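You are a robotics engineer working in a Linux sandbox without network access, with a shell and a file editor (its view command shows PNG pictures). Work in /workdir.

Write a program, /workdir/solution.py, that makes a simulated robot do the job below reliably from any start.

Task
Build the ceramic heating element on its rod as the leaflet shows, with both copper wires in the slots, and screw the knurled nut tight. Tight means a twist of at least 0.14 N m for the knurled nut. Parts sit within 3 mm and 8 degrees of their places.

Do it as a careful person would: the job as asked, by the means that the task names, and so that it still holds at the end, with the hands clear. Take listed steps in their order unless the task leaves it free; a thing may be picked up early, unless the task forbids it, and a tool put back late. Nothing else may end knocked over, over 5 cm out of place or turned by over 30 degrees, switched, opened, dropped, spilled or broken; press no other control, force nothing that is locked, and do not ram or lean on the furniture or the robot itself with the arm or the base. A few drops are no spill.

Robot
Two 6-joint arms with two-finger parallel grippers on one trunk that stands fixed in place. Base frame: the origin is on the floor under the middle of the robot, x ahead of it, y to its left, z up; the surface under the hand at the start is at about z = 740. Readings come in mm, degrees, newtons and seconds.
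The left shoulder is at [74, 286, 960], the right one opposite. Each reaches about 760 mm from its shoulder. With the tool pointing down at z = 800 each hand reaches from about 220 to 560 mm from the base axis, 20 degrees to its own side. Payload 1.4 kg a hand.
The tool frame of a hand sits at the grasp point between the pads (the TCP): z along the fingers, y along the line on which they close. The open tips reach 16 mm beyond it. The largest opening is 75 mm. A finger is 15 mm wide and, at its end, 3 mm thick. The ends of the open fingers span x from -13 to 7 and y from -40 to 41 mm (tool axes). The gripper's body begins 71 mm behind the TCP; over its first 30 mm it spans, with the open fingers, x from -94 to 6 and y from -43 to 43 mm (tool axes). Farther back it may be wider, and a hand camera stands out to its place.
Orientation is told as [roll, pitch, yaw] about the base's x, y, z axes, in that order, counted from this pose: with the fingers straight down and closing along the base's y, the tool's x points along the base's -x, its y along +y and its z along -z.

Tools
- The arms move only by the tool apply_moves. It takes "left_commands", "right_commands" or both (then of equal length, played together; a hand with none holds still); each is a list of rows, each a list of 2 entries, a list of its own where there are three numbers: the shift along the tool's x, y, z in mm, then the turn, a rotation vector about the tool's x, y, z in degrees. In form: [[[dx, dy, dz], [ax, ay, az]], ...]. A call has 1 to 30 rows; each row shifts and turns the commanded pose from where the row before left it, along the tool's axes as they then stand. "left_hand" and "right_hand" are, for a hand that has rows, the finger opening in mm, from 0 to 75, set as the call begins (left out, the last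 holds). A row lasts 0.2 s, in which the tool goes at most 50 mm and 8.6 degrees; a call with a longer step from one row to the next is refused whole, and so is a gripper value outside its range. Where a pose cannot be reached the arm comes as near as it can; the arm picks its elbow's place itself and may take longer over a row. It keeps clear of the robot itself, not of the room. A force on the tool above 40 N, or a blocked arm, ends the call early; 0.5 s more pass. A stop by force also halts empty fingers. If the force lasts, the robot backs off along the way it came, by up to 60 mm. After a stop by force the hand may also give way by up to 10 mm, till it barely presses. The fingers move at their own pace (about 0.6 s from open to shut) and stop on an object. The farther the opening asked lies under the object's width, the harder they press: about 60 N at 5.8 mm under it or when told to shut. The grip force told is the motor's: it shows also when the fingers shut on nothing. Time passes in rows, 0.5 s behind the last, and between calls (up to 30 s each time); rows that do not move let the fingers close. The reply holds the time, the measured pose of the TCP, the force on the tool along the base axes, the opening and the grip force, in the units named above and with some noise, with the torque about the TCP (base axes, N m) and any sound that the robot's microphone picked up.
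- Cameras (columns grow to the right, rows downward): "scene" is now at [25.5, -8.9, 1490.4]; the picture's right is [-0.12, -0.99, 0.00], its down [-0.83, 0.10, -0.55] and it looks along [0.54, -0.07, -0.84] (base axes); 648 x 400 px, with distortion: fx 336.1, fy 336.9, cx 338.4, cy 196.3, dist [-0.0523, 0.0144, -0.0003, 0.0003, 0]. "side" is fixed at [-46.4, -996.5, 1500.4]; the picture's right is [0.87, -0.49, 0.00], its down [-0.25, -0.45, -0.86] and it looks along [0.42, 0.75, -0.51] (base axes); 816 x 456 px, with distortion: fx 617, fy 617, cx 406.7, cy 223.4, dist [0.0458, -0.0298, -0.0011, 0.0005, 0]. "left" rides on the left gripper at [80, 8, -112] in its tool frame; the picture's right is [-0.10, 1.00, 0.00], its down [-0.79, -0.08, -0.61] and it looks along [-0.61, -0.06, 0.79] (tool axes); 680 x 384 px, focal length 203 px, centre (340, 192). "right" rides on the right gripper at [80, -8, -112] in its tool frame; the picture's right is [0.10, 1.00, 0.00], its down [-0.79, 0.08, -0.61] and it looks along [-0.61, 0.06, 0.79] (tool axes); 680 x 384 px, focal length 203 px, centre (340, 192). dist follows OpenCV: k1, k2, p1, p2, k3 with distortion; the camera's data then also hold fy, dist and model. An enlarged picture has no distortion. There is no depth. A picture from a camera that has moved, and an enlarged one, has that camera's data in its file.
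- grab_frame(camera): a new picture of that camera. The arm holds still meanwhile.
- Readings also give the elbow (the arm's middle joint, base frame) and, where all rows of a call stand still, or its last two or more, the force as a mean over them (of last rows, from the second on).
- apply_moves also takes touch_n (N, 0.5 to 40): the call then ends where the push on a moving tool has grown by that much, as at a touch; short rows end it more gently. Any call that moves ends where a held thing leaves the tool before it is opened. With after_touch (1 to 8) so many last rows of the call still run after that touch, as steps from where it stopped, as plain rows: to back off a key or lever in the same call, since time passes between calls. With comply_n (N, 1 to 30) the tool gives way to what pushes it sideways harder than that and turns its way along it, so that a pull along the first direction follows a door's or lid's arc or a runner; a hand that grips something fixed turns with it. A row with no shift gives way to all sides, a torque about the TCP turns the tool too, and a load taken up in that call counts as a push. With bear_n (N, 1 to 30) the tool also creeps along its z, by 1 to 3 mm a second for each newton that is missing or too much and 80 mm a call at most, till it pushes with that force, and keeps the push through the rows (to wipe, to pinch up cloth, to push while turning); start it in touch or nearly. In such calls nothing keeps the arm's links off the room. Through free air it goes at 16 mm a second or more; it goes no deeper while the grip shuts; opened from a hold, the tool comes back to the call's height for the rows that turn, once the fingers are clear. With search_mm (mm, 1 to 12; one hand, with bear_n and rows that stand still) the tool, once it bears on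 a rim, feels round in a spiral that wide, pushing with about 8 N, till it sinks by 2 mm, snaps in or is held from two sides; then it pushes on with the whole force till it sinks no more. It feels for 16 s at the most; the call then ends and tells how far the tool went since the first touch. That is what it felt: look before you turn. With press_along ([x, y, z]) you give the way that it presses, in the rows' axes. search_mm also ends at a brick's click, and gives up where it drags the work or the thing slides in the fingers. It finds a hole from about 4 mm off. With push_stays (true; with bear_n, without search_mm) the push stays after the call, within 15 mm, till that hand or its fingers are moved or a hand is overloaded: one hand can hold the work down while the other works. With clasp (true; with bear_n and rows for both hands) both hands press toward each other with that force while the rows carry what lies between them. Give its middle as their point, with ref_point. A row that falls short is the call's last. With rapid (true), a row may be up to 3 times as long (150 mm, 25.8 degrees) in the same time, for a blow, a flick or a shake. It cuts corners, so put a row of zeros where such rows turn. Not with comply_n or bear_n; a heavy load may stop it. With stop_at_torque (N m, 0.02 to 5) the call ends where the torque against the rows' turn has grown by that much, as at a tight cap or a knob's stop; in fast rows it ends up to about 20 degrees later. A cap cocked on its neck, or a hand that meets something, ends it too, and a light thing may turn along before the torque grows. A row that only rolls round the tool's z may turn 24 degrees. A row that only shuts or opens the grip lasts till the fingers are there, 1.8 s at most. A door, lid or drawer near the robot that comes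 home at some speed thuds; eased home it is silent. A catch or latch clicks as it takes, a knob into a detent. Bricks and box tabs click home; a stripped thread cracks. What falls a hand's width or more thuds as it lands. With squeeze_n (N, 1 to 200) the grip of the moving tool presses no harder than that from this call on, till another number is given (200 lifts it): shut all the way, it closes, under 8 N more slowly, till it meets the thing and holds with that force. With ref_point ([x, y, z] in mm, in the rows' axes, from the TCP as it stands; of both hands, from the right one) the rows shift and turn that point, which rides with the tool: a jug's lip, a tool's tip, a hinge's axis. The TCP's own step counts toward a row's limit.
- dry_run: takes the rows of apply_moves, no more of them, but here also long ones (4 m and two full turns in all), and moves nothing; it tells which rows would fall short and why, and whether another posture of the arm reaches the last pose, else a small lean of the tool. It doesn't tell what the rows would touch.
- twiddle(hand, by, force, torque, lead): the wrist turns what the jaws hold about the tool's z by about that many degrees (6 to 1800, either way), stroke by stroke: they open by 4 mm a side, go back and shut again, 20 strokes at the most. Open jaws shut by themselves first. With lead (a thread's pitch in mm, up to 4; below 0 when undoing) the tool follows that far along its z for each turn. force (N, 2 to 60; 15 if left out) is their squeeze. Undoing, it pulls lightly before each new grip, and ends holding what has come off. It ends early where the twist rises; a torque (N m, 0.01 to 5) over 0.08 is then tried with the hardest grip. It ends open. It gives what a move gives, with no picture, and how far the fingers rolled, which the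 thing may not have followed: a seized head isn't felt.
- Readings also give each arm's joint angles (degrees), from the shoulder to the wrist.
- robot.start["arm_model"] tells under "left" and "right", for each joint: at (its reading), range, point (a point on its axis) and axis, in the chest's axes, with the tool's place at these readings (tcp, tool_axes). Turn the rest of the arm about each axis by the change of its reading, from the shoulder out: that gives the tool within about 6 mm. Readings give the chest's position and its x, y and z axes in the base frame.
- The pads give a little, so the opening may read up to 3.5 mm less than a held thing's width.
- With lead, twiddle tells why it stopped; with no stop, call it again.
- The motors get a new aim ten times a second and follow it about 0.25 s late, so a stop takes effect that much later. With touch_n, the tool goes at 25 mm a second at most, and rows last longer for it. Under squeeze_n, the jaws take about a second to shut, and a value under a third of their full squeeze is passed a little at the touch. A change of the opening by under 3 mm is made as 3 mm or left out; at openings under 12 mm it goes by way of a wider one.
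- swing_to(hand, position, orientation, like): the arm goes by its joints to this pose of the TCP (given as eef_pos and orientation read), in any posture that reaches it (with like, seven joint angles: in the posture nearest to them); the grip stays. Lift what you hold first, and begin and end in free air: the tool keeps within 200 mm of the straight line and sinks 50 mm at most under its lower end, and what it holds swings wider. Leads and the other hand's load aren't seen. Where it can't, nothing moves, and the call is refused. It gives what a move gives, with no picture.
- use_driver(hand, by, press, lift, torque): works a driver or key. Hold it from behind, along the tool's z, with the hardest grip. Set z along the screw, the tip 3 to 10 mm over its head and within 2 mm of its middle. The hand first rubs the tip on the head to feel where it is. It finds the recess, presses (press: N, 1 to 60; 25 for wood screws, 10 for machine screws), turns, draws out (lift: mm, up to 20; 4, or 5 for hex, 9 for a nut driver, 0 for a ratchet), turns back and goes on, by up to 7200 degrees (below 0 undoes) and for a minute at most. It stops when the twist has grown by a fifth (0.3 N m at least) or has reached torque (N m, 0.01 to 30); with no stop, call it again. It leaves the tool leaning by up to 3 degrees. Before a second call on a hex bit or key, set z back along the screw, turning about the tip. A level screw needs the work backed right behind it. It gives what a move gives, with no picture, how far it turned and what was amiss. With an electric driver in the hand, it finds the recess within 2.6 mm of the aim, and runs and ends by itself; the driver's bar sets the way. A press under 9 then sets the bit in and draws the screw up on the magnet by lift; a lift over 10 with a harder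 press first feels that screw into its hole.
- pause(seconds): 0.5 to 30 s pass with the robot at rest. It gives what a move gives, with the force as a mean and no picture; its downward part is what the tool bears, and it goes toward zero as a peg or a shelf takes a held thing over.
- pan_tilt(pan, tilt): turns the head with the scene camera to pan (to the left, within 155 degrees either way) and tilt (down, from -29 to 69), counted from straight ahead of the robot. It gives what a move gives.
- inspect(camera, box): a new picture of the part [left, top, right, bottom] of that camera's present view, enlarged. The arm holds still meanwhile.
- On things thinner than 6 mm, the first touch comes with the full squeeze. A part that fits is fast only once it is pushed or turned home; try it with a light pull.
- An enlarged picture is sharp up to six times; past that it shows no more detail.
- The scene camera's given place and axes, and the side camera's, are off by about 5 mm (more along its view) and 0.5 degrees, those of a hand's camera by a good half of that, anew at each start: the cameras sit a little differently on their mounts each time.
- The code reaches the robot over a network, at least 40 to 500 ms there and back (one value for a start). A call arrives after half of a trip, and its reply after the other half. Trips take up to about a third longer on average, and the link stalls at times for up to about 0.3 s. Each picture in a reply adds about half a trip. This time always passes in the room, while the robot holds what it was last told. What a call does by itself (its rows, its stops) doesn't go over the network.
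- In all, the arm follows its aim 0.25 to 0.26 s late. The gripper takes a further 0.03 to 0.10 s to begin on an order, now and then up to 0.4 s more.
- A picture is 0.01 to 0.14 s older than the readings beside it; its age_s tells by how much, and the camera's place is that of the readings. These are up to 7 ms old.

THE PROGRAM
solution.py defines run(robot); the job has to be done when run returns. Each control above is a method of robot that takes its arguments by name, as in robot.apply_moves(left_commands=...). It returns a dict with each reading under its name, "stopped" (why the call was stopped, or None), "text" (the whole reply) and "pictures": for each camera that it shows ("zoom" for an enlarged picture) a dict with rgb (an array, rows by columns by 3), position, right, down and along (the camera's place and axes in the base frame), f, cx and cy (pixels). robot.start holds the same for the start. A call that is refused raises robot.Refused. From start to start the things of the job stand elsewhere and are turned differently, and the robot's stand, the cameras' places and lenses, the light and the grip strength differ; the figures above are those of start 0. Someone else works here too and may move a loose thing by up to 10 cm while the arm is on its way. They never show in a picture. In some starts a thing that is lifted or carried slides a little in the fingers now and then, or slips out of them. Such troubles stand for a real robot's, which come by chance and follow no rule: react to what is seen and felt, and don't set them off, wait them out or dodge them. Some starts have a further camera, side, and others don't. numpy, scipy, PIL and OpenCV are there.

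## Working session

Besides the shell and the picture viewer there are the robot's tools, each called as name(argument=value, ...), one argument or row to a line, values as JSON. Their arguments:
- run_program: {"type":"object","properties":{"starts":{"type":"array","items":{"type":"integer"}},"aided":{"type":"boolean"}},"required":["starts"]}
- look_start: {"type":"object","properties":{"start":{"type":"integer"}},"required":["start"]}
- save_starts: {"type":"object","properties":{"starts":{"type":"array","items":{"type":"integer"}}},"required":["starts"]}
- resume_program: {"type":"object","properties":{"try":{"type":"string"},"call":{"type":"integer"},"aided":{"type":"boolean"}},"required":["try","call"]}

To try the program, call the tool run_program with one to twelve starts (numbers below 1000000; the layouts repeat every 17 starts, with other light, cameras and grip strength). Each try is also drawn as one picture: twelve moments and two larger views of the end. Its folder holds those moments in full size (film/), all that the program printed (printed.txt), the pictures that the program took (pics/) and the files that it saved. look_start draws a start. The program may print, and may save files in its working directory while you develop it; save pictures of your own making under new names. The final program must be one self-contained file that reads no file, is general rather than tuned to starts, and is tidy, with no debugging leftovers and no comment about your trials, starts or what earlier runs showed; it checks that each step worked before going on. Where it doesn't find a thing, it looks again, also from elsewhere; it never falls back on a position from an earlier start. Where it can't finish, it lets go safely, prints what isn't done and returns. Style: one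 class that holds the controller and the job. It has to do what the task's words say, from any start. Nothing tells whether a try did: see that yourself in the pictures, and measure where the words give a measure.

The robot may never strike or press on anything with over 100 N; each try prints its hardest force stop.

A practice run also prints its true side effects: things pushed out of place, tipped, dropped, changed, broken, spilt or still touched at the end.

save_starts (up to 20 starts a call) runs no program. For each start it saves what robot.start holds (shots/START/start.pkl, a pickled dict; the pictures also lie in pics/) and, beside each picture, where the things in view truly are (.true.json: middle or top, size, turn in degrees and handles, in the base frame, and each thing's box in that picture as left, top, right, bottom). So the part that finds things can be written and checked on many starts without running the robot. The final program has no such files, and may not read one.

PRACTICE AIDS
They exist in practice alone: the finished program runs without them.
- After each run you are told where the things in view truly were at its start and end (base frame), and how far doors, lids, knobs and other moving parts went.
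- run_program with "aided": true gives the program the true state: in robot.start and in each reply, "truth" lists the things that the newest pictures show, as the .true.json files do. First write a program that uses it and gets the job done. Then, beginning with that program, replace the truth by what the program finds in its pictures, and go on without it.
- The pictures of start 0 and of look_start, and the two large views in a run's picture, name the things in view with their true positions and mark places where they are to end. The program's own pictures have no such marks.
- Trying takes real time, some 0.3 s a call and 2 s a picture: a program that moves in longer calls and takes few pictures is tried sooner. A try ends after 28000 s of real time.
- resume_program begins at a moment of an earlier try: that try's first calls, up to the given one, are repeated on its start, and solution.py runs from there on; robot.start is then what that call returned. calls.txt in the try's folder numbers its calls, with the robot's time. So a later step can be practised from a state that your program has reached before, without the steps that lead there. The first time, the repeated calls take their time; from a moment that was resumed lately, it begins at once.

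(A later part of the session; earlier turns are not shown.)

```bash
cd /workdir && cat dev/p4_control.py dev/p5_survey.py
```

```text
# ---------------------------------------------------------------- the robot and the job

HANDS = ("left", "right")
SIDE = {"left": 1, "right": -1}
TREMBLE = np.array([0.9, 2.0, -1.8, 1.8, 1.3, 1.0])
SHOULDER_PLAY = 1.1
SAG_LIMIT = np.array([8.0, 8.0, 14.0, 2.5, 2.5, 2.5])

# Balls that fill one finger and the gripper's body: x, y (of a finger: beyond its pad), z, radius.
FINGER = np.array([(6, 1.5, 15, 1.4), (-4, 1.5, 15, 1.4), (4, 3, 3, 3), (-14, 3, 3, 3), (2, 6, -12, 5),
                   (-26, 6, -12, 5), (-1, 10, -30, 9), (-40, 10, -30, 9), (-5, 14, -55, 13), (-80, 14, -55, 13)])
BODY = np.array([(x, y, -86, 17) for x in (-80, -44, -8) for y in (-29, 0, 29)]
                + [(-44, 0, -125, 34), (-44, 0, -175, 36), (-44, 0, -225, 45),
                   (10, 0, -122, 6), (35, 0, -122, 6), (60, 0, -122, 6), (85, 0, -119, 20)])
GRIP_POINTS = [(3, 0, 10), (4, 0, 12), (5, 0, 14)]
NUT_HOLD = frame(NUT.waist * UP, tool_axes(0, 46)) @ frame(-np.array(GRIP_POINTS[0]))
NUT_STROKE = 96.0
TIGHT_TWIST = 0.28  # N m: twice what the task asks for, as the reading includes some friction
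REGRASP_COST = 7.0
ATTEMPTS = 9


def other(hand):
    return HANDS[hand == "left"]


def above(tool, height):
    """The tool drawn upward in the plane of its fingers."""
    return nudged(tool, height * unit(UP - tool[2, 1] * tool[:3, 1]))


def rows_for(poses):
    """The steps from each pose to the next, as the robot takes them."""
    steps = [inverse(start) @ end for start, end in zip(poses, poses[1:])]
    return [[step[:3, 3].tolist(), turn_of(step).tolist()] for step in steps]


class Job:
    """Drives the robot and builds the heating element."""

    def __init__(self, robot):
        self.robot = robot
        self.setbacks = (RuntimeError, ValueError, IndexError, cv2.error, robot.Refused)
        self.readings = start = robot.start
        chest = frame(start["chest position"], np.array(start["chest axes"]).T)
        self.arms = {hand: arm_of(start["arm_model"][hand], chest) for hand in HANDS}
        self.aim = {hand: self.tool(hand) for hand in HANDS}
        self.sag = {hand: np.zeros(6) for hand in HANDS}
        self.lenses = {name: view_of(start["pictures"][name]) for name in ("scene", *HANDS)}
        self.mounts = {hand: inverse(self.tool(hand)) @ frame(self.lenses[hand].eye, self.lenses[hand].axes.T)
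                       for hand in HANDS}
        self.head = None
        self.first_overview = None
        self.loose = []
        self.posts = []
        self.not_found = []
        self.failed_grasps = []
        self.load = None
        self.stacked = 0
        self.tight = False

    # ------------------------------------------------------------ readings and motion

    def call(self, control, **arguments):
        reply = getattr(self.robot, control)(**arguments)
        if "left_eef_pos" in reply:
            self.readings = reply
        return reply

    def tool(self, hand):
        """The tool's pose as it is read, brought into line with the scene camera."""
        axes = Rotation.from_euler("xyz", self.readings[hand + "_orientation"], degrees=True).as_matrix()
        return frame(self.readings[hand + "_eef_pos"] + self.arms[hand].offset, axes @ tool_axes(0, 0))

    def shift_arm(self, hand, shift):
        """Correct all that is known of an arm's place. Nothing moves."""
        arm = self.arms[hand]
        arm.offset, arm.points = arm.offset + shift, arm.points + shift
        arm.tool, self.aim[hand] = nudged(arm.tool, shift), nudged(self.aim[hand], shift)

    def gap(self, hand):
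        return self.readings[hand + "_finger_gap"]

    def outward(self, hand, point):
        """Heading from the hand's shoulder to a point."""
        return heading(point - self.arms[hand].points[0])

    def follow(self, hand, poses, opening=None, **options):
        """Lead the commanded pose through `poses`, one a row. Gives the reason if the arm was stopped."""
        if opening is not None:
            options[hand + "_hand"] = float(opening)
        for first in range(0, len(poses), 30):
            leg = [self.aim[hand], *poses[first:first + 30]]
            reply = self.call("apply_moves", **{hand + "_commands": rows_for(leg)}, **options)
            stopped = reply["stopped"] or "out of reach" in reply["text"] and f"the {hand} hand fell short"
            self.aim[hand] = self.tool(hand) if stopped else leg[-1]
            if stopped:
                return stopped
        return None

    def lead(self, hand, poses, **options):
        """Like `follow`, where a stop is a setback."""
        stopped = self.follow(hand, poses, **options)
        if stopped:
            raise RuntimeError(stopped)

    def move(self, hand, *poses, pace=35.0, **options):
        """Go along straight lines through `poses`, at `pace` mm a row."""
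        self.lead(hand, route([self.aim[hand], *poses], pace), **options)

    def can_reach(self, hand, *poses):
        rows = rows_for([self.aim[hand], *poses])
        return "short" not in self.call("dry_run", **{hand + "_commands": rows})["text"]

    def ease(self, hand, pose, rows=14):
        """Go a short way while the joints tremble less and less, which undoes their friction."""
        arm = self.arms[hand]
        (start, end), room = solve(arm, [self.aim[hand], pose])
        if room.min() < 1 - SPARE_REACH:
            raise RuntimeError(f"the {hand} arm is at the end of its reach")
        count = np.arange(rows + 1)[:, None]
        middle = end + (start - end) * np.maximum(0, 1 - (count + 1) / 3)
        self.lead(hand, chain(arm, middle + TREMBLE * (1 - count / rows) * (-1) ** count)[0])

    def approach(self, hand, pose, gain=0.7):
        """One eased step that brings the read pose to `pose`, allowing for the arm's sag."""
        sag = self.sag[hand]
        target = nudged(pose, -sag[:3], -sag[3:])
        way = difference(target, self.aim[hand])
        if length(way[:3]) > 20 or length(way[3:]) > 5:
            self.move(hand, target, pace=12)
        self.ease(hand, target)
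        error = difference(self.tool(hand), pose)
        sag[:] = np.clip(sag + gain * error, -SAG_LIMIT, SAG_LIMIT)
        return error

    def settle(self, hand, pose, level, height):
        """Bring the read pose to within about `level` mm sideways and `height` mm in height of `pose`."""
        for attempt in range(7):
            error = self.approach(hand, pose, 0.6)
            slack = 1 + 0.15 * attempt
            if length(error[:2]) < level * slack and abs(error[2]) < height * slack:
                return True
        return False

    def dip(self, hand, depth, play=SHOULDER_PLAY):
        """Lower the tool by the shoulder alone: the other joints' friction then keeps it from swerving."""
        arm = self.arms[hand]
        joints = np.tile(solve(arm, self.aim[hand])[0], (6, 1))
        radius = length((self.aim[hand][:3, 3] - chain(arm, joints[0])[2][0, 1])[:2])
        joints[:, 1] += np.linspace(0.7 * play, play + np.degrees(depth / radius), len(joints))
        self.lead(hand, chain(arm, joints)[0])

    def fingers(self, hand, opening, **options):
        self.follow(hand, [self.aim[hand]], opening, **options)

    def look(self, camera, middle, span):
        """An enlarged picture that shows `span` mm from top to bottom round the point `middle`."""
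        lens = self.lenses[camera]
        if camera in HANDS:
            pose = self.tool(camera) @ self.mounts[camera]
            lens.eye, lens.axes = pose[:3, 3], pose[:3, :3].T
        depth = (middle - lens.eye) @ lens.axes[2]
        stretch = length(middle - lens.eye) / depth
        half = lens.size / 2 * np.clip(span * stretch * lens.f / depth / lens.size[1], 1 / 6, 1)
        centre = np.clip(project(lens, middle), half, lens.size - half)
        reply = self.call("inspect", camera=camera, box=np.r_[centre - half, centre + half].tolist())
        view = view_of(reply["pictures"]["zoom"])
        if camera in HANDS:
            view.eye += self.arms[camera].offset - self.tool(camera)[:3, :3] @ self.arms[camera].squint
            view.tool = frame(view.eye, view.axes.T) @ inverse(self.mounts[camera])
        return view

    # ------------------------------------------------------------ keeping clear of things

    def columns(self, ignore):
        """What stands on the table, as upright cylinders: the middle of each one's top, and its radius."""
        tip = self.head[:3, 3]
        found = [(tip, 4), (tip - UP * min(WIRE_DROP, bare_rod(self.stacked)), 18)]
        found += [(post, 12) for post in self.posts]
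        for part in self.loose:
            if part is not ignore:
                wide, high = extent(part.kind, part.pose)
                found.append((part.pose[:3, 3] + high * UP, wide))
        return found

    def distances(self, points, ignore=None):
        """Rough distance of each point from the table and from what stands on it."""
        local = place(inverse(self.head), points)
        height = local[..., 2] + HEAD_HEIGHT
        found = [np.maximum((np.abs(local[..., :2]) - slab[:2]).max(-1), height - slab[2]) for slab in SLABS]
        for top, radius in self.columns(ignore):
            found.append(np.maximum(length(points[..., :2] - top[:2]) - radius, points[..., 2] - top[2]))
        return np.min(found, 0)

    def elbow_room(self, points):
        """How far each point stays within the space over the board; beyond it stand the leaflet and other things."""
        x, y, z = np.moveaxis(place(inverse(self.head), points) + [0, 0, HEAD_HEIGHT], -1, 0)
        return np.minimum(BOARD[0] + np.minimum(80 + 0.7 * z, 280) - np.abs(x), BOARD[1] + 50 + 0.5 * z - y)

    def clearance(self, poses, opening, ignore=None):
        """For each tool pose the room round the fingers' ends, round the rest of the gripper, and to the sides."""
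        poses = np.reshape(poses, (-1, 4, 4))
        fingers = [(FINGER + [0, opening / 2, 0, 0]) * [1, side, 1, 1] for side in (1, -1)]
        balls = np.vstack([*fingers, BODY])
        points = balls[:, :3] @ poses[:, :3, :3].transpose(0, 2, 1) + poses[:, None, :3, 3]
        room, around = self.distances(points, ignore) - balls[:, 3], self.elbow_room(points) - balls[:, 3]
        return room[:, balls[:, 2] > 0].min(1), room[:, balls[:, 2] <= 0].min(1), around.min(1)

    def rest_pose(self, hand):
        """A pose beside the robot that leaves the table in the scene camera's sight."""
        return frame(self.arms[hand].points[0] + [170, 70 * SIDE[hand], 80], tool_axes(15 * SIDE[hand], 15))

    def easy_pose(self, hand, yaw, height):
        """A pose in the middle of the arm's reach."""
        return frame(self.arms[hand].points[0] * [1, 1, 0] + polar(340, np.radians(yaw), height), tool_axes(yaw, 35))

    def raised(self, hand, pose, height):
        """The pose lifted to `height`, and drawn toward an easy one as far as the arm's reach demands."""
        lifted = nudged(pose, max(0.0, height - pose[2, 3]) * UP)
        options = [lifted, *route([lifted, self.easy_pose(hand, self.outward(hand, pose[:3, 3]), lifted[2, 3])], 10)]
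        return options[np.argmax(solve(self.arms[hand], options)[1] > 5)]

    def travel(self, hand, goal, opening=None):
        """Go from one free pose to another, over what lies between them."""
        start, arm, tip = self.aim[hand], self.arms[hand], self.head[2, 3]
        ways = [[self.raised(hand, start, height), self.raised(hand, goal, height)] for height in (tip - 70, tip + 65)]
        ways.append([ways[1][0], self.easy_pose(hand, self.outward(hand, self.head[:3, 3]) / 2, tip + 70), ways[1][1]])
        for way in ways:
            poses = route(way, 15)
            if solve(arm, poses)[1].min() > 0 and np.min(self.clearance(poses, 75)[:2]) > 35:
                break
        self.move(hand, *way, goal, opening=opening)

    def park(self, hand):
        if length(difference(self.aim[hand], self.rest_pose(hand))[:3]) > 1:
            if self.head is None:
                self.move(hand, self.rest_pose(hand))
            else:
                self.travel(hand, self.rest_pose(hand), 75)

    # ------------------------------------------------------------ finding the kit

    def face_table(self):
        """Take both hands out of the scene camera's way."""
        for hand in HANDS:
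            self.park(hand)

    def find_head(self):
        """The head stands in the middle of the kit's board, with its wires along the board."""
        self.face_table()
        for pan, tilt in ((0, 55), (0, 45), (20, 55), (-20, 55)):
            self.call("pan_tilt", pan=pan, tilt=tilt)
            self.lenses["scene"] = view_of(self.call("grab_frame", camera="scene")["pictures"]["scene"])
            board = find_board(self.look("scene", MAP.mean((0, 1)) + UP * TABLE_HEIGHT, 800))
            if board.score > 0.13:
                self.head = nudged(board.pose, UP * HEAD_HEIGHT)
                return
        raise RuntimeError("the kit's board is not in sight")

    def calibrate(self, hand):
        """Let the hand's camera look at its own fingertips, to learn how far it sits off its given place."""
        shifts = []
        for opening in (64, 52, 40, 58, 46):
            self.fingers(hand, opening)
            view = self.look(hand, place(self.tool(hand), GRIP_POINTS[0]), 58)
            guesses = [view.tool, nudged(view.tool, 3 * view.axes[2])]
            fit = locate(view, fingertips(self.gap(hand)), guesses, 15, (20, 1, 30), 6)
            if fit.score > 0.5:
                shift = place(inverse(view.tool), fit.pose[:3, 3])
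                if any(length(shift - earlier) < 1.5 for earlier in shifts):
                    self.arms[hand].squint += shift
                    self.mounts[hand] = nudged(self.mounts[hand], -shift)
                    return
                shifts.append(shift)

    def align(self, hand):
        """Let the hand's camera look at the bare rod, to learn how far the arm's readings are off."""
        self.park(other(hand))
        for aside in (15, 30, 0):
            yaw = heading(self.head[:3, 1]) - aside * SIDE[hand]
            self.travel(hand, frame(self.head[:3, 3] + polar(-80, np.radians(yaw), 30), tool_axes(yaw, 35)))
            self.calibrate(hand)
            self.fingers(hand, 75)
            fit = self.sight_rod(hand, self.head, 45)
            if fit.score > SEEN:
                self.shift_arm(hand, self.head[:3, 3] - fit.pose[:3, 3])
                return

    def survey(self, wanted):
        """Find the loose parts. While the wanted kind does not show, look from other places too."""
        self.face_table()
        self.loose = []
        middle = self.head[:3, 3] - UP * HEAD_HEIGHT
        overview = self.look("scene", middle, 800)
        self.search("scene", overview, changed_spots(overview, self.first_overview or overview))
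        if self.first_overview is None:
            self.first_overview = overview
            self.note_posts()
        for (back, aside), hand in product(((130, 190), (60, 110)), HANDS):
            if any(part.kind is wanted for part in self.loose):
                return
            self.park(other(hand))
            spot = self.head[:3, 3] + [-back, aside * SIDE[hand], 70]
            self.travel(hand, frame(spot, tool_axes(heading(middle - spot) / 2, 10)), 75)
            self.search(hand, self.look(hand, middle, 2000), [])

    def missing(self, kind):
        """How many parts of this kind are neither on the rod nor known on the table."""
        return sum(due is kind for due in ORDER[self.stacked:]) - sum(part.kind is kind for part in self.loose)

    def is_taken(self, spot, margin):
        """Whether the head or a known part stands at this spot."""
        things = [(self.head, 22), *((part.pose, part.kind.radius) for part in self.loose)]
        return any(length(pose[:2, 3] - spot[:2]) < radius + margin for pose, radius in things)

    def search(self, camera, overview, changed):
        """Look closely at the changed spots, then at the round ones, until no part is missing."""
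        views, doubtful = [], []
        margin = 6 if camera == "scene" else 25
        stack = place(self.head, np.outer(np.linspace(bare_rod(self.stacked), HEAD_HEIGHT, 20), -UP))
        changed = [spot for spot in changed if self.elbow_room(spot) > -40]
        for spot in changed + [spot for spot in round_spots(overview) if self.elbow_room(spot) > -10 - margin]:
            kinds = [kind for kind in KINDS if self.missing(kind) > 0]
            hidden = length(np.cross(stack - overview.eye, unit(spot - overview.eye))).min() < 16 + margin
            if hidden or not kinds or self.is_taken(spot, margin):
                continue
            if not any(shows(view, spot, 42) for view in views):
                views.append(balanced(self.look(camera, spot, 180), self.head))
            view = next((view for view in views if shows(view, spot, 42)), views[-1])
            fits = [recognise(view, kind, spot, 24) for kind in kinds if has_tint(view, kind, spot, 20)]
            if not fits:
                continue
            part = max(fits, key=score_of)
            self.note_fit(view, part, spot)
            part.pose, part.camera = self.at_rest(part.kind, part.pose, view.eye), camera
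            middle = part.pose[:3, 3]
            if self.is_taken(middle, margin) or self.elbow_room(middle) < -15:
                continue
            part.score -= 0.15 * sum(earlier.camera == camera and length(earlier.pose[:3, 3] - middle) < 30
                                     for earlier in self.not_found)
            (self.loose if part.score > SURE else doubtful).append(part)
            part.score += 0.15 * any(length(np.cross(new - view.eye, unit(middle - view.eye))) < 10 for new in changed)
        for part in sorted(doubtful, key=score_of, reverse=True):
            if part.score > 0.48 and self.missing(part.kind) > 0 and not self.is_taken(part.pose[:3, 3], margin):
                self.loose.append(part)

    def note_fit(self, *a): pass

    def at_rest(self, kind, pose, eye):
        """The pose moved along the line of sight until the part rests on the board, a post or the table."""
        pose = levelled(kind, pose)
        sight, high = pose[:3, 3] - eye, extent(kind, pose)[1]
        on_table, on_board, on_post = (nudged(pose, sight * (TABLE_HEIGHT + ground + high - pose[2, 3]) / sight[2])
                                       for ground in (0, BOARD[2], BOARD[2] + POST_HEIGHT))
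        beyond = (np.abs(place(inverse(self.head), on_board[:3, 3])[:2]) - BOARD[:2]).max()
        if beyond > (-15 if 0.2 < abs(pose[2, 2]) < 0.99 else 3):
            return on_table
        return on_post if any(length(post[:2] - on_post[:2, 3]) < 8 for post in self.posts) else on_board

    def note_posts(self):
        """The disc and the washer wait on low posts."""
        for part in self.loose:
            if part.kind is DISC or part.kind is WASHER:
                sight = part.pose[:3, 3] - self.lenses["scene"].eye
                part.pose = nudged(part.pose, sight * POST_HEIGHT / sight[2])
                self.posts.append(part.pose[:3, 3])

    def is_on_rod(self, kind):
        """Whether the scene camera shows the part in the next place on the rod."""
        self.face_table()
        seat = self.head @ frame(UP * (kind.height / 2 - bare_rod(self.stacked) + 4 * (kind is NUT)))
        view = balanced(self.look("scene", seat[:3, 3], 150), self.head)
        view.screens = [(partial(inside, head_model(bare_rod(self.stacked))[0]), self.head)]
        fit = best_stance(view, kind, seat, (0,), 22)
        offset = length(np.cross(fit.pose[:3, 3] - seat[:3, 3], unit(seat[:3, 3] - view.eye)))
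        self.note_seat(view, fit, seat, offset)
        return fit.score > 0.27 and offset < 8.5 and abs(fit.pose[2, 2]) > 0.9

    def note_seat(self, *a): pass
```

```bash
cd /workdir && cat dev/p6_stack.py
```

```text
    # ------------------------------------------------------------ choosing a grasp

    def hover(self, head, kind, gap):
        """Pose of a part whose underside is `gap` mm above the rod's tip."""
        return head @ frame(UP * (gap + kind.height / 2))

    def threading_options(self, hand, kind, grips):
        """For each pose of the part in the tool: its best turn on the rod, and the cost of that."""
        holds = np.linalg.inv(np.reshape(grips, (-1, 4, 4)))
        facing = self.outward(hand, self.head[:3, 3]) + 30 * (kind is NUT)
        yaws = np.degrees(np.arctan2(holds[:, 1, 2], holds[:, 0, 2])) + heading(self.head[:3, 0])
        turns = 180 * np.round((facing - yaws) / 180) if kind.slots else wrapped(facing - yaws)
        holds = np.array([spin(degrees) for degrees in turns]) @ holds
        room = np.min([solve(self.arms[hand], self.hover(self.head, kind, gap) @ holds)[1]
                       for gap in (30, -bare_rod(self.stacked))], 0)
        lean = np.degrees(np.arccos(np.clip(-holds[:, 2, 2], -1, 1)))
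        roll = np.degrees(np.arcsin(np.clip(np.abs(holds[:, 2, 1]), 0, 1)))
        cost = strain(room) + np.abs(lean - 46) / 8 + roll / 8
        if kind.slots:
            slant = np.abs(wrapped(yaws - heading(self.head[:3, 1]), 180))
            cost += np.interp(slant, [0, 20, 32, 45, 52, 58], [0.8, 0, 0, 1.5, 4, 9], right=np.inf)
        fits = (room > 1) & (lean > 27) & (lean < 65) & (roll < 20) & (holds[:, 2, 0] < 0)
        return turns, np.where(fits, cost, np.inf)

    def free_spot(self, hand, ignore):
        """A place on the board that has room round it and suits the hand."""
        spots = place(self.head, [(x, y, -HEAD_HEIGHT) for x in range(-220, 221, 20) for y in range(-80, 81, 20)])
        shoulder = self.arms[hand].points[0] * [1, 1, 0]
        lanes = spots[:, None] + unit(shoulder - spots * [1, 1, 0])[:, None] * np.array([[0], [60], [120]])
        things = [*self.columns(ignore), (self.head[:3, 3], length(SLABS[2, :2]))]
        room = np.min([length(lanes[..., :2] - top[:2]) - radius for top, radius in things], 0)
        room = (room + [0, 15, 15]).min(1)
        return spots[np.argmax(np.minimum(room, 75) - 0.15 * length(spots[:, :2] - shoulder[:2] - [430, 0]))]

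    def resting_options(self, hand, kind, grips, ignore=None):
        """For each pose of the part in the tool: the best tool pose to set it down from, and its cost.

        Best is upright, or so near it that it rocks upright, with the slots across the arm's way;
        else on its side, with its top toward the arm.
        """
        spot, rock = self.free_spot(hand, ignore), 12 if kind is NUT else 28
        outward = self.outward(hand, spot)
        owners, poses, costs = [], [], []
        for number, grip in enumerate(grips):
            upright = np.degrees(np.arctan2(-grip[0, 2], -grip[2, 2]))
            for tilt, yaw in product((0, 90, 180, 270), outward + np.arange(-90, 91, 15)):
                lean = wrapped(upright + tilt)
                askew = 0 if tilt % 180 else np.clip(np.clip(lean, -25, 50) - lean, -rock, rock)
                if not -52 < lean + askew < 60:
                    continue
                axes = tool_axes(yaw, lean + askew)
                part = frame(axes=axes) @ grip
                if tilt % 180:
                    astray = abs(wrapped(heading(-part[:3, 2]) - outward, 180 if kind.flips else 360))
                    costs.append(10 + np.interp(astray, [30, 90, 180], [0, 6, 30]))
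                else:
                    astray = kind.slots * abs(wrapped(heading(part[:3, 1]) - outward, 180))
                    costs.append(np.interp(astray, [25, 60, 90], [0, 2, 8]) + 40 * (tilt > 0 and not kind.flips))
                poses.append(frame(spot + UP * extent(kind, part)[1] - part[:3, 3], axes))
                owners.append(number)
        poses, owners = np.array(poses), np.array(owners)
        tips, body, _ = self.clearance(poses, 2 * kind.radius + 14, ignore)
        room = np.minimum(solve(self.arms[hand], poses)[1], solve(self.arms[hand], frame(45 * UP) @ poses)[1])
        costs = costs + strain(room) + 50 * (room < 3)
        costs += np.maximum(0, 12 - body) / 2 + np.maximum(0, -tips)
        best = [np.argmin(np.where(owners == number, costs, np.inf)) for number in range(len(grips))]
        return poses[best], costs[best]

    def grasps(self, hand, part):
        """Tool poses that pinch the part across its axis without touching anything else, and their costs."""
        kind, axis = part.kind, part.pose[:3, 2]
        middle = place(part.pose, kind.waist * UP)
        poses, costs = [], []
        for yaw, lean in product(self.outward(hand, middle) + np.arange(-90, 91, 6), (0, 12, 24, 34, 42, 46, 50, 55)):
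            level = tool_axes(yaw, lean)
            across = np.cross(axis, level[:, 2])
            across = unit(across) * np.sign(across @ level[:, 1]) if length(across) > 0.15 else level[:, 1]
            if abs(across @ axis) < 0.05 and abs(across[2]) < 0.65:
                axes = np.c_[np.cross(across, level[:, 2]), across, level[:, 2]]
                poses += [frame(middle - axes @ point, axes) for point in GRIP_POINTS]
                costs += [2 * abs(across[2]) + shallow for shallow in (0.0, 0.5, 2.5)]
        poses, costs = np.array(poses), np.array(costs)
        tips, body, around = self.clearance(poses, 2 * kind.radius + 18, part)
        room = np.minimum(*(solve(self.arms[hand], [above(pose, rise) for pose in poses])[1] for rise in (0, 45)))
        sight = middle + ((poses @ self.mounts[hand])[:, None, :3, 3] - middle) * np.array([[0.3], [0.5], [0.7]])
        screened = np.maximum(0, 8 - self.distances(sight + 5 * UP, part).min(1))
        costs += strain(room) + np.maximum(0, 16 - body) / 3 + 2 * np.maximum(0, 2 - tips)
        costs += np.maximum(0, 20 - around) / 5 + screened / 3
        for failed in self.failed_grasps:
            if length(failed.tool[:3, 3] - middle) < 30:
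                costs += 3 * (poses[:, :3, 2] @ failed.tool[:3, 2] > 0.95) + 2 * (failed.hand == hand)
        usable = (tips > -1.5) & (body > 5) & (room > 0)
        return poses[usable], costs[usable]

    def plans(self, part):
        """Ways to take the part: `direct` ones lead on to the rod, the others to a better place to lie."""
        found = []
        grasps = {hand: self.grasps(hand, part) for hand in HANDS}
        for direct, (hand, (poses, costs)) in product((True, False), grasps.items()):
            if not len(poses) or not direct and any(plan.direct and plan.cost < REGRASP_COST for plan in found):
                continue
            for lie in [part.pose, part.pose @ FLIP][:1 + (direct and part.kind.flips)]:
                grips = np.linalg.inv(poses) @ lie
                after = (self.threading_options(hand, part.kind, grips)[1] if direct
                         else self.resting_options(hand, part.kind, grips, part)[1] + REGRASP_COST)
                found += [Record(part=part, hand=hand, lie=lie, tool=tool, cost=cost, direct=direct)
                          for tool, cost in zip(poses, costs + after) if cost < 60]
        return found

    def choose_plan(self, kind):
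        """The cheapest way to take a part of this kind that the arm can really follow."""
        plans = [plan for part in self.loose if part.kind is kind for plan in self.plans(part)]
        if not plans:
            raise RuntimeError(f"no {kind.name} that can be grasped is in sight")
        refused = []
        for plan in sorted(plans, key=lambda option: option.cost):
            if all(hand != plan.hand or length(difference(plan.tool, tool)) > 12 for hand, tool in refused):
                if self.can_reach(plan.hand, self.raised(plan.hand, plan.tool, self.head[2, 3]), plan.tool):
                    return plan
                refused.append((plan.hand, plan.tool))
        raise RuntimeError(f"the {kind.name} is out of reach")

    # ------------------------------------------------------------ picking and setting down

    def find(self, hand, kind, expected, reach, span, doubt, unsure=False):
        """Find a part near its expected pose with a hand camera. If `unsure`, try its look-alike poses too."""
        view = self.look(hand, expected[:3, 3], span)
        fit = locate(view, kind.model, [expected], reach, doubt)
        fit = outdo(view, kind, fit, doubt) if unsure else fit
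        self.note_sight(hand, kind, expected, reach, view, fit)
        if fit.score < SEEN:
            raise RuntimeError(f"the {kind.name} is not where it was")
        return Record(pose=keep_turn(kind, fit.pose, expected), view=view)

    def note_sight(self, *a): pass

    def go_to_part(self, kind):
        """Bring a hand over a part of this kind. Gives the plan, once the hand's camera bears it out, and the fit."""
        for _ in range(4):
            plan = self.choose_plan(kind)
            hand, part = plan.hand, plan.part
            self.failed_grasps.append(plan)
            self.park(other(hand))
            self.travel(hand, above(plan.tool, 45), 2 * kind.radius + 20)
            self.not_found.append(part)
            fit = self.find(hand, kind, plan.lie, 30, 95, (20, 5), unsure=True)
            self.not_found.pop()
            tool = fit.pose @ inverse(plan.lie) @ plan.tool
            room = solve(self.arms[hand], [tool, above(tool, 45)])[1].min()
            if length(difference(fit.pose, plan.lie)[3:]) < 14 and room > -3:
                return plan, fit
            part.pose = levelled(kind, nudged(fit.pose, UP * (part.pose[2, 3] - fit.pose[2, 3])))
        raise RuntimeError(f"the hands find no hold on the {kind.name}")

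    def close_in(self, plan, fit, height, slack):
        """Bring the open hand, by sight, to within `slack` mm of a pose `height` mm above its grasp.

        Gives the last fit, with the distance that is left as its `miss`.
        """
        hand, hold = plan.hand, inverse(plan.lie) @ plan.tool
        for _ in range(3):
            arrived = self.settle(hand, above(fit.pose @ hold, height), 0.65 * slack, 0.7 * slack)
            fit = self.find(hand, plan.part.kind, fit.pose, 8, 60, (5, 2))
            error = difference(self.tool(hand), above(fit.pose @ hold, height))
            fit.miss = max(length(error[:2]), abs(error[2]))
            if fit.miss < slack or not arrived:
                break
        return fit

    def pick(self, plan, fit):
        """Centre the fingers over a part, lower them round it, take it up, and check that it came along."""
        hand, kind = plan.hand, plan.part.kind
        clear = extent(kind, fit.pose)[1] + 14
        for _ in range(3):
            self.move(hand, above(fit.pose @ inverse(plan.lie) @ plan.tool, clear + 8), pace=12)
            fit = self.close_in(plan, fit, clear, 4.5)
            free_sag = self.sag[hand].copy()
            fit = self.close_in(plan, fit, 0, 2)
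            if fit.miss < 4.5:
                break
            self.sag[hand] = free_sag
        else:
            raise RuntimeError(f"the hand does not get to the {kind.name}")
        self.fingers(hand, 0, squeeze_n=40 if kind is WASHER else 22)
        self.load = Record(hand=hand, kind=kind, grip=inverse(fit.view.tool) @ fit.pose,
                           ground=fit.pose[2, 3] - plan.lie[2, 3])
        self.loose = [part for part in self.loose if part is not plan.part]
        self.move(hand, nudged(self.aim[hand], 55 * UP), pace=12)
        self.check_load(unsure=not kind.flips)
        self.failed_grasps.pop()

    def holds_load(self):
        return self.load is not None and self.gap(self.load.hand) > 2 * self.load.kind.radius - 8

    def check_load(self, unsure=False):
        """Measure anew how the part sits in the fingers. If `unsure`, try its look-alike poses too."""
        hand, kind = self.load.hand, self.load.kind
        if not self.holds_load():
            raise RuntimeError(f"the {kind.name} is not in the fingers")
        view = self.look(hand, place(self.tool(hand), self.load.grip[:3, 3]), 58)
        expected = view.tool @ self.load.grip
        depth = 0.1 if kind is WASHER else 3  # the pads hide the washer's width, and with it its distance
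        fit = locate(view, kind.model, [expected], 8, (5, 4, depth))
        if fit.score < SEEN + 0.1:
            pivoted = [nudged(expected, degrees=view.tool[:3, 1] * degrees) for degrees in range(-40, 41, 8)]
            wider = locate(view, kind.model, pivoted, 14, (8, 6, depth), 8)
            wider = refine(view, kind.model, wider.pose, (5, 4, depth))
            fit = wider if wider.score > fit.score + 0.05 else fit
        fit = outdo(view, kind, fit, (5, 4, depth)) if unsure else fit
        self.note_sight(hand, kind, expected, 8, view, fit)
        unmoved = length(difference(fit.pose, expected)[:3]) < 2
        if fit.score < SEEN - 0.14 * unmoved:
            raise RuntimeError(f"the {kind.name} does not show in the fingers")
        self.load.grip = inverse(view.tool) @ keep_turn(kind, fit.pose, expected)

    def lower(self, hand, way, step):
        """Go down by `way` mm, or until the hand no longer follows. Tells whether it got there."""
        floor = self.tool(hand)[2, 3] - way
        while self.tool(hand)[2, 3] > floor + 2:
            before = self.tool(hand)[2, 3]
            drop = np.clip(before - floor, 5, step)
            self.move(hand, nudged(self.aim[hand], -drop * UP), pace=6)
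            if before - self.tool(hand)[2, 3] < drop / 3:
                return False
        return True

    def release(self, hand, opening):
        self.fingers(hand, opening)
        self.load = None

    def set_down(self):
        """Put the held part on a free place of the board."""
        hand, kind = self.load.hand, self.load.kind
        tool = nudged(self.resting_options(hand, kind, [self.load.grip])[0][0], UP * self.load.ground)
        self.travel(hand, nudged(tool, 45 * UP))
        self.move(hand, nudged(tool, 18 * UP), pace=10)
        self.lower(hand, self.tool(hand)[2, 3] - tool[2, 3] + 7, 6)
        self.move(hand, nudged(self.aim[hand], 2 * UP))
        self.release(hand, 2 * kind.radius + 14)
        self.move(hand, nudged(self.aim[hand], 55 * UP), pace=12)

    # ------------------------------------------------------------ threading

    def rod_view(self, hand, tip, shown, margin):
        """A picture of the top `shown` mm of the rod, in which the held part counts as a screen."""
        view = self.look(hand, tip - UP * shown / 2, shown + 2 * margin)
        if self.load is not None:
            view.screens = [(partial(inside, self.load.kind.model[0]), view.tool @ self.load.grip)]
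        return view

    def sight_rod(self, hand, expected, reach):
        """Fit of the head's pose as the hand's camera has it."""
        model, doubt = stack_model(self.stacked), 4 if reach > 10 else 1
        view = self.rod_view(hand, expected[:3, 3], bare_rod(self.stacked) + 20 if self.stacked else 110, reach + 3)
        rolls = (-4, -2, 0, 2, 4) if reach > 10 else (0,)
        guesses = [nudged(expected, degrees=view.axes[2] * roll) for roll in rolls]
        fit = locate(view, model, guesses, reach, (8, doubt, max(12, reach / 2)), 6)
        guesses = [nudged(fit.pose, degrees=UP * yaw) for yaw in (doubt + 1) * np.linspace(-1.5, 1.5, 5)]
        fit = max((locate(view, model, [guess], 2.5 * doubt, (6, 3), 1) for guess in guesses), key=score_of)
        fit = refine(view, model, fit.pose, (10, 6), (3, 2, 2, 2))
        self.note_rod(view, model, fit)
        return fit

    def sight_tip(self, hand, head):
        """The head's pose, made exact at the rod's tip from a close picture."""
        bare = bare_rod(self.stacked)
        view, model = self.rod_view(hand, head[:3, 3], min(bare, 40), 8), head_model(min(bare, 50))
        fit = locate(view, model, [head], 3, (3, 0.1, 0.1))
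        self.note_rod(view, model, fit)
        return fit.pose if fit.score > 0.3 else head

    def note_rod(self, *a): pass

    def over_rod(self, head, gap):
        """The tool pose that holds the part's underside `gap` mm above the rod's tip."""
        turns, costs = self.threading_options(self.load.hand, self.load.kind, self.load.grip)
        if np.isinf(costs[0]):
            raise RuntimeError(f"the {self.load.kind.name} sits badly in the fingers")
        return self.hover(head, self.load.kind, gap) @ spin(turns[0]) @ inverse(self.load.grip)

    def underside(self, head):
        """Middle of the held part's underside, from the rod's tip."""
        pose = inverse(head) @ self.tool(self.load.hand) @ self.load.grip
        return place(pose, -UP * self.load.kind.height / 2)

    def thread(self):
        """Bring the held part's hole over the rod's tip and on to it. Gives the head's pose as seen."""
        hand, head = self.load.hand, self.head
        self.travel(hand, self.over_rod(head, 32))
        for lift in (0, 12, 24):
            if lift:
                self.move(hand, self.over_rod(head, 32 + lift), pace=8)
            self.check_load()
            fit = self.sight_rod(hand, head, 24 + lift / 2)
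            if fit.score > SEEN:
                break
        else:
            raise RuntimeError("the rod does not show")
        head = fit.pose
        for beyond in (-0.4, -1, 1, -2.5, 2.5, -4, 4):
            self.move(hand, self.over_rod(head, 19), pace=6)
            self.settle(hand, self.over_rod(head, 11), 1.8, 2.5)
            self.check_load()
            fit = self.sight_rod(hand, head, 5)
            head = self.sight_tip(hand, fit.pose if fit.score > SEEN else head)
            ahead = unit(self.tool(hand)[:3, 2] * [1, 1, 0])
            self.settle(hand, nudged(self.over_rod(head, 6), ahead * beyond), 0.6, 2.5)
            if self.enter(head):
                return head
            self.move(hand, nudged(self.aim[hand], 20 * UP), pace=6)
        raise RuntimeError(f"the {self.load.kind.name} does not go on the rod")

    def enter(self, head):
        """Dip the held part on to the rod. False if it meets the tip instead."""
        hand, kind, before = self.load.hand, self.load.kind, self.load.grip
        for attempt in range(3):
            self.dip(hand, *((4, 0) if attempt else (self.underside(head)[2] + 7,)))
            if kind is NUT and attempt == 1:
                self.twist_load(-60)
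            self.check_load()
            shift = difference(self.load.grip, before)
            if length(shift[:3]) > 3 or angle(self.load.grip[:3, 2], before[:3, 2]) > 7:
                return False
            if self.underside(head)[2] < -3.5 and (attempt or kind is not NUT):
                return length(self.underside(head)[:2]) < 6 + 4 * (kind is NUT)
        return False

    def twist_load(self, degrees):
        """Turn the held part about its own axis."""
        hand, part = self.load.hand, self.aim[self.load.hand] @ self.load.grip
        self.lead(hand, [pose @ inverse(self.load.grip) for pose in route([part, part @ spin(degrees)], 30)])

    def slide_home(self, head):
        """Lower the threaded part over the wires to just above its seat."""
        hand, kind = self.load.hand, self.load.kind
        if kind.slots:
            self.lower(hand, self.underside(head)[2] + WIRE_DROP - 6, 30)
            self.lower(hand, self.underside(head)[2] + WIRE_DROP + 10, 10)
            for degrees in (7, -14, 21, -28, 0):
                if self.underside(head)[2] < -WIRE_DROP - 4:
                    break
                if not degrees:
                    raise RuntimeError(f"the {kind.name}'s slots do not meet the wires")
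                self.twist_load(degrees)
        tool = inverse(head) @ self.tool(hand)
        fingertip = place(tool, [7, 0, 16])[2]
        to_seat = min(self.underside(head)[2], fingertip) + bare_rod(self.stacked) - 3
        to_palm = fingertip + 87 / -tool[2, 2] - 12
        self.lower(hand, min(to_seat, to_palm), 30)

    def withdraw(self, hand):
        """Draw the open fingers back from the rod."""
        back = -unit(self.tool(hand)[:3, 2] * [1, 1, 0])
        self.move(hand, nudged(self.aim[hand], 45 * back + 20 * UP), pace=15)

    def mount(self, kind):
        """Put a part of this kind on the rod, or else where it can be grasped better."""
        if not any(part.kind is kind for part in self.loose):
            self.survey(kind)
        plan, fit = self.go_to_part(kind)
        self.pick(plan, fit)
        if self.threading_options(plan.hand, kind, self.load.grip)[1][0] > (60 if plan.direct else 4):
            self.set_down()
            return
        head = self.thread()
        if kind is not NUT:
            self.slide_home(head)
        self.release(plan.hand, 2 * kind.radius + 25)
        self.withdraw(plan.hand)
        self.shift_arm(plan.hand, (self.head[:3, 3] - head[:3, 3]) / 2)
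```

```bash
cd /workdir && cat dev/p7_nut.py dev/p9_run.py dev/spy.py dev/drop.py
```

```text
    # ------------------------------------------------------------ screwing the nut down

    def sight_nut(self, hand):
        """How far the open hand is from its place round the nut, and the gap that is left under the nut."""
        fit = self.find(hand, NUT, self.tool(hand) @ inverse(NUT_HOLD), 12, 70, (5, 3))
        seated = (NUT.height + DISC.height) / 2 + WASHER.height
        disc = locate(fit.view, COVERED_DISC, [fit.pose @ frame(-UP * (seated + 3))], 6, (5, 2))
        error = difference(fit.view.tool @ inverse(NUT_HOLD), fit.pose) * [1, 1, 1, 1, 1, 0]
        return Record(pose=fit.pose, error=error, gap=place(inverse(disc.pose), fit.pose[:3, 3])[2] - seated)

    def arc_to(self, hand, end):
        """Tool poses that swing the hand round the nut to `end`, a commanded pose of the nut."""
        return [pose @ NUT_HOLD for pose in route([self.aim[hand] @ inverse(NUT_HOLD), end], 30)]

    def twist(self, hand):
        return self.readings[hand + "_moment"][2]

    def feel_twist(self, hand, end, friction):
        """Turn the nut in small steps until it resists enough. Gives the twist that was reached."""
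        self.fingers(hand, 0, squeeze_n=50)
        start, share, most = self.aim[hand] @ inverse(NUT_HOLD), 0.0, 0.0
        way = difference(end, start)
        while share < 0.99 and most <= TIGHT_TWIST:
            share += (2 if most > TIGHT_TWIST / 2 else 4) / NUT_STROKE
            self.lead(hand, [nudged(start, way[:3] * share, way[3:] * share) @ NUT_HOLD] * 2)
            most = max(most, self.twist(hand) - friction)
        return most

    def tighten(self):
        """Screw the nut down stroke by stroke, letting go in between, until it is seated and tight."""
        tip = self.head[:3, 3]
        hand = min(HANDS, key=lambda side: length(tip - self.arms[side].points[0]))
        nut = frame(tip - 3 * UP) @ spin(self.outward(hand, tip) + NUT_STROKE / 2)
        self.park(other(hand))
        self.travel(hand, nudged(nut @ NUT_HOLD, 45 * UP), 46)
        nut = self.find(hand, NUT, nut, 24, 85, (20, 5)).pose
        self.move(hand, nudged(nut @ NUT_HOLD, 35 * UP), nudged(nut @ NUT_HOLD, 12 * UP), pace=10)
        self.settle(hand, nut @ NUT_HOLD, 2, 2)
        start = self.aim[hand] @ inverse(NUT_HOLD)
        end = start @ spin(-NUT_STROKE)
        self.lead(hand, self.arc_to(hand, end))
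        frictions, gaps, stopped, twist = [self.twist(hand)], [], None, 0.0
        for _ in range(60):
            seen = self.sight_nut(hand)
            gaps.append(seen.gap)
            if twist > TIGHT_TWIST and -1.5 < seen.gap < 2.2:
                self.tight = True
                self.withdraw(hand)
                return
            stalled = len(gaps) > 6 and gaps[-7] - gaps[-1] < 0.5
            if len(gaps) > 14 and gaps[-15] - gaps[-1] < 0.5:
                break
            if not stopped and twist < TIGHT_TWIST:
                end = nudged(end, -0.7 * seen.error[:3], -0.5 * seen.error[3:])
            start = self.return_to(hand, start)
            if stopped or stalled or seen.gap < 1.2:
                stopped, twist = None, self.feel_twist(hand, end, np.median(frictions))
            else:
                self.fingers(hand, 0, squeeze_n=20)
                stopped, twist = self.follow(hand, self.arc_to(hand, end), stop_at_torque=0.2), 0.0
                frictions.append(self.twist(hand))
            self.fingers(hand, 46)
        raise RuntimeError("the nut does not get tight")

    def return_to(self, hand, start):
        """Swing the open hand back round the nut and centre it there. Gives a better `start` for the next time."""
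        self.lead(hand, self.arc_to(hand, start))
        seen = self.sight_nut(hand)
        if length(seen.error[:2]) > 3.5 or abs(seen.error[2]) > 2.5:
            self.settle(hand, seen.pose @ NUT_HOLD, 2, 1.8)
        return nudged(start, -0.7 * seen.error[:3], -0.5 * seen.error[3:])

    # ------------------------------------------------------------ the job

    def let_go(self):
        """Get the hands up out of the work, and put down what they hold."""
        tip = self.head[:3, 3]
        self.call("pause", seconds=1)
        if not self.holds_load():
            self.load = None
        for hand in HANDS:
            if self.load is None or self.load.hand != hand:
                self.fingers(hand, np.clip(self.gap(hand), 50, 75))
            here = self.tool(hand)[:3, 3]
            height = tip[2] + 35 if length(here[:2] - tip[:2]) < 50 else TABLE_HEIGHT + 80
            if here[2] < height:
                self.follow(hand, route([self.aim[hand], nudged(self.aim[hand], UP * (height - here[2]))], 10))
        if self.load is not None:
            self.set_down()

    def step(self):
        """Try the next step of the leaflet, and see whether it worked."""
        stage = self.stacked
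        if self.load is not None:
            self.let_go()
        try:
            if stage < len(ORDER):
                self.mount(ORDER[stage])
            else:
                self.tighten()
        except self.setbacks as setback:
            print("Setback:", setback)
            self.let_go()
        self.stacked = min(stage, len(ORDER) - 1)
        if self.is_on_rod(ORDER[self.stacked]):
            self.stacked += 1
        else:
            self.loose, self.tight = [], False

    def work(self):
        self.find_head()
        self.survey(ORDER[0])
        for hand in HANDS:
            self.align(hand)
        attempts = [0] * (len(ORDER) + 1)
        while not self.tight and attempts[self.stacked] < ATTEMPTS:
            attempts[self.stacked] += 1
            try:
                self.step()
            except self.setbacks as setback:
                print("Setback:", setback)

    def stand_clear(self):
        """Leave nothing in the fingers, and take the hands out of the work."""
        if self.holds_load():
            hand, kind = self.load.hand, self.load.kind
            self.lower(hand, self.tool(hand)[2, 3] - TABLE_HEIGHT, 10)
            self.release(hand, 2 * kind.radius + 14)
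        self.face_table()

    def report(self):
        if self.tight:
            print("The element is built and its nut is tight.")
        else:
            undone = [f"put on the {kind.name}" for kind in ORDER[self.stacked:]] + ["tighten the nut"]
            print("Not done: " + ", ".join(undone) + ".")


def run(robot):
    job = Job(robot)
    for phase in (job.work, job.stand_clear):
        try:
            phase()
        except job.setbacks as problem:
            print("Stopped:", problem)
    job.report()


# ================================================================ development harness
import pickle, builtins, time, traceback
np.set_printoptions(precision=2, suppress=True, linewidth=220)
_out = open('out.txt', 'w')
def print(*a, **k):
    builtins.print(*a, **k, file=_out); _out.flush()
    if len(a) > 1 and isinstance(a[1], Exception) and not isinstance(a[1], RuntimeError): builtins.print(traceback.format_exc(), file=_out)
LOG = []; TRUTH = {}; CUR = Record(t=0)
class Spy:
    def __init__(s, robot):
        s._r = robot; s.start = robot.start; s.Refused = robot.Refused; s.note('start', {}, robot.start)
    def note(s, name, k, r):
        LOG.append((name, k, {a: b for a, b in r.items() if a != 'pictures'},
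                    {c: {a: (b if a != 'rgb' else cv2.imencode('.jpg', b[..., ::-1], [1, 96, cv2.IMWRITE_JPEG_SAMPLING_FACTOR, cv2.IMWRITE_JPEG_SAMPLING_FACTOR_444])[1]) for a, b in p.items()} for c, p in r.get('pictures', {}).items()}))
        CUR.t = r.get('t', CUR.t)
        if r.get('stopped'): print('  !! stopped', len(LOG) - 1, name, r['stopped'])
        txt = r.get('text', '')
        for line in txt.split('\n'):
            if 'sound' in line.lower() or 'hear' in line.lower(): print('  !! sound', len(LOG) - 1, line)
        for n in {t['name'] for t in r.get('truth', [])}: TRUTH[n] = [t for t in r['truth'] if t['name'] == n]
    def __getattr__(s, name):
        def f(**k):
            r = getattr(s._r, name)(**k); s.note(name, k, r); return r
        return f
def truth(name, near=None):
    L = TRUTH.get(name, [])
    if near is not None and L: L = [min(L, key=lambda t: length(np.array(t['centre']) - near))]
    return [(*map(int, t['centre']), int(t['yaw']), t['tilt']) for t in L]
def overlay(view, *mp):
    im = (255 * (view.rgb[..., ::-1] / view.rgb.max()) ** .7).astype(np.uint8).copy()
    for m, pose in mp:
        for q in outline(view, m, pose)[1]: cv2.circle(im, tuple(np.round(q * 16).astype(int)), 10, (0, 255, 0), -1, cv2.LINE_AA, 4)
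    return im[::-1, ::-1].copy() if view.axes[1, 2] > 0 else im
def pic(name, view, *mp): cv2.imwrite(f'v{len(LOG) - 1:04d}_{name}.jpg', overlay(view, *mp))
def say(*a): print(f'[{len(LOG) - 1} {CUR.t:.0f}s]', *a)
def save(): pickle.dump(LOG, open('log.pkl', 'wb'))
class Dev(Job):
    def show(s,h,tag=''):
        r=s.readings; say(tag,h[0],s.tool(h)[:3,3],'err',difference(s.tool(h),s.aim[h]),'F',r[h+'_force'],'M',r[h+'_moment'],'gap',r[h+'_finger_gap'],r[h+'_finger_force'])
    def look(s,*a):
        s.view=super().look(*a); return s.view
    def note_sight(s,hand,kind,expected,reach,view,f):
        pic(kind.name[-4:].strip(),view,(kind.model,f.pose))
        say('sight',hand[0],kind.name[-6:],reach,'sc %.2f ag %.2f'%(f.score,sweep(view,kind.model,f.pose,0,1).score),difference(keep_turn(kind,f.pose,expected),expected).round(1),'grip',place(inverse(view.tool),f.pose[:3,3]).round(1),'gap',s.gap(hand),truth(kind.name,f.pose[:3,3]))
    def note_rod(s,view,model,fit):
        pic('rod',view,(model,fit.pose)); say('  rod fit',round(fit.score,2),difference(fit.pose,s.head).round(1))
    def note_fit(s,view,part,spot):
        if part.score>.4: pic('fit'+part.kind.name[-3:],view,(part.kind.model,part.pose)); say('  found',part.kind.name,round(part.score,2),part.pose[:3,3].round(),'tilt',round(angle(part.pose[:3,2],UP)),truth(part.kind.name,part.pose[:3,3]))
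    def note_seat(s,view,fit,seat,offset):
        pic('seat',view,(fit.kind.model,fit.pose)); say('SEAT',fit.kind.name,round(fit.score,2),'off',round(offset,1),difference(fit.pose,seat).round(1),truth(fit.kind.name,seat[:3,3]),truth('element head'))
    def shift_arm(s,hand,d):
        super().shift_arm(hand,d); say('ALIGN',hand,d.round(1),s.arms[hand].offset.round(1))
    def calibrate(s,h):
        n=len(LOG); super().calibrate(h); say('CALIB',h,len(LOG)-n,s.arms[h].squint.round(1))
    def survey(s,k):
        super().survey(k); say('SURVEY',[(p.kind.name[-4:],*p.pose[:3,3].round().astype(int).tolist()) for p in s.loose])
    def sight_tip(s,hand,*a):
        h=super().sight_tip(hand,*a)
        P=s.view.tool@s.load.grip; T=truth(s.load.kind.name,P[:3,3]); TH=truth('element head')
        rel=s.head[:3,:3]@place(inverse(h),P[:3,3]); z=heading(s.tool(hand)[:3,2])
        say('  tip moved',difference(h,a[0])[:3].round(1),*(('az',round(z),'err(fwd,left,up)',(turn([0,0,-z])@(rel-(np.array(T[0][:3])-TH[0][:3]-[0,0,81]))).round(1),TH[0]) if T and TH else ()))
        return h
    def enter(s,head):
        ok=super().enter(head); say('ENTER',s.load.kind.name,ok,s.underside(head).round(1)); return ok
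    def lower(s,hand,*a):
        ok=super().lower(hand,*a); say('  lower',np.round(a,1),ok,s.tool(hand)[:3,3].round(1),'lag',round(s.tool(hand)[2,3]-s.aim[hand][2,3],1),s.readings[hand+'_force']); return ok
    def twist_load(s,d):
        say('  twist load',d); super().twist_load(d)
    def set_down(s):
        say('SET DOWN'); super().set_down()
    def settle(s,hand,*a):
        n=len(LOG); ok=super().settle(hand,*a); say('  settle',len(LOG)-n,ok,difference(s.tool(hand),a[0]).round(1)); return ok
    def choose_plan(s,kind):
        t=time.time(); p=super().choose_plan(kind); T=p.tool
        say('PLAN',kind.name,p.lie[:3,3].round(),p.hand,'direct' if p.direct else 'REGRASP','yaw',round(heading(T[:3,2])),'lean',round(angle(T[:3,2],-UP)),'cost',round(p.cost,1),(inverse(T)@p.lie)[:3,3].round(),round(time.time()-t,1)); return p
    def sight_nut(s,hand):
        n=super().sight_nut(hand); say('  nut',n.error.round(1),'gap',round(n.gap,2),'Mz',s.twist(hand)); return n
    def feel_twist(s,hand,end,fr):
        n=len(LOG); t=super().feel_twist(hand,end,fr); say('TWIST',round(t,2),'friction',fr,[e[2][hand+'_moment'][2] for e in LOG[n:]]); return t
    def step(s):
        s.snap(); say('STEP',s.stacked); super().step()
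    def snap(s):
        d={k:v for k,v in s.__dict__.items() if k not in('robot','view','setbacks')}
        d['readings']={k:v for k,v in d['readings'].items() if k!='pictures'}
        d['lenses']={k:Record(**{a:b for a,b in v.__dict__.items() if a!='rgb'}) for k,v in d['lenses'].items()}
        if s.first_overview: d['first_overview']=Record(**dict(s.first_overview.__dict__,rgb=cv2.imencode('.jpg',s.first_overview.rgb.round().astype(np.uint8),[1,95])[1]))
        pickle.dump(d,open(f'state_{len(LOG)-1:04d}.pkl','wb'))
    def fingerpic(s,h,tag,span=55):
        T=s.tool(h); v=s.look(h,place(T,[3,0,10]),span); im=(255*(v.rgb[...,::-1]/v.rgb.max())**.6).astype(np.uint8).copy()
        cv2.imwrite(f'v{len(LOG)-1:04d}_{tag}.jpg',im[::-1,::-1]); return v
def restored(robot,blob):
    import base64,zlib
    s=Dev.__new__(Dev); s.__dict__.update(pickle.loads(zlib.decompress(base64.b64decode(blob)))); s.robot=Spy(robot); s.setbacks=(RuntimeError,ValueError,IndexError,cv2.error,robot.Refused)
    K={k.name:k for k in ORDER}
    if s.first_overview: s.first_overview.rgb=cv2.imdecode(s.first_overview.rgb,1).astype(np.float32)
    for p in s.loose+s.not_found+[f.part for f in s.failed_grasps]+[s.load]*bool(s.load): p.kind=K[p.kind.name]
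    return s
def finish(s,f):
    try: f()
    except Exception: print(traceback.format_exc())
    s.report(); say('END'); save()
class Drop(Dev):
    dropped=set()
    def thread(s):
        if s.stacked in s.dropped or s.stacked==2: return super().thread()
        s.dropped.add(s.stacked); orig=s.lead
        def lead(hand,poses,**o):
            k=RNG.integers(0,len(poses)-1)
            if k: orig(hand,poses[:k])
            s.follow(hand,poses[k:k+4],2*s.load.kind.radius+8)
            raise RuntimeError(f'DROP {s.load.kind.name} row {k} of {len(poses)} at {poses[k][:3,3].round()}')
        s.lead=lead
        try: s.travel(s.load.hand,s.over_rod(s.head,32))
        finally: del s.lead
    def tighten(s): s.tight=True
def run(robot):
    global RNG
    RNG=np.random.default_rng(int(abs(sum(robot.start['pictures']['scene']['position']))*100))
    s=Drop(Spy(robot)); finish(s,s.work)
```

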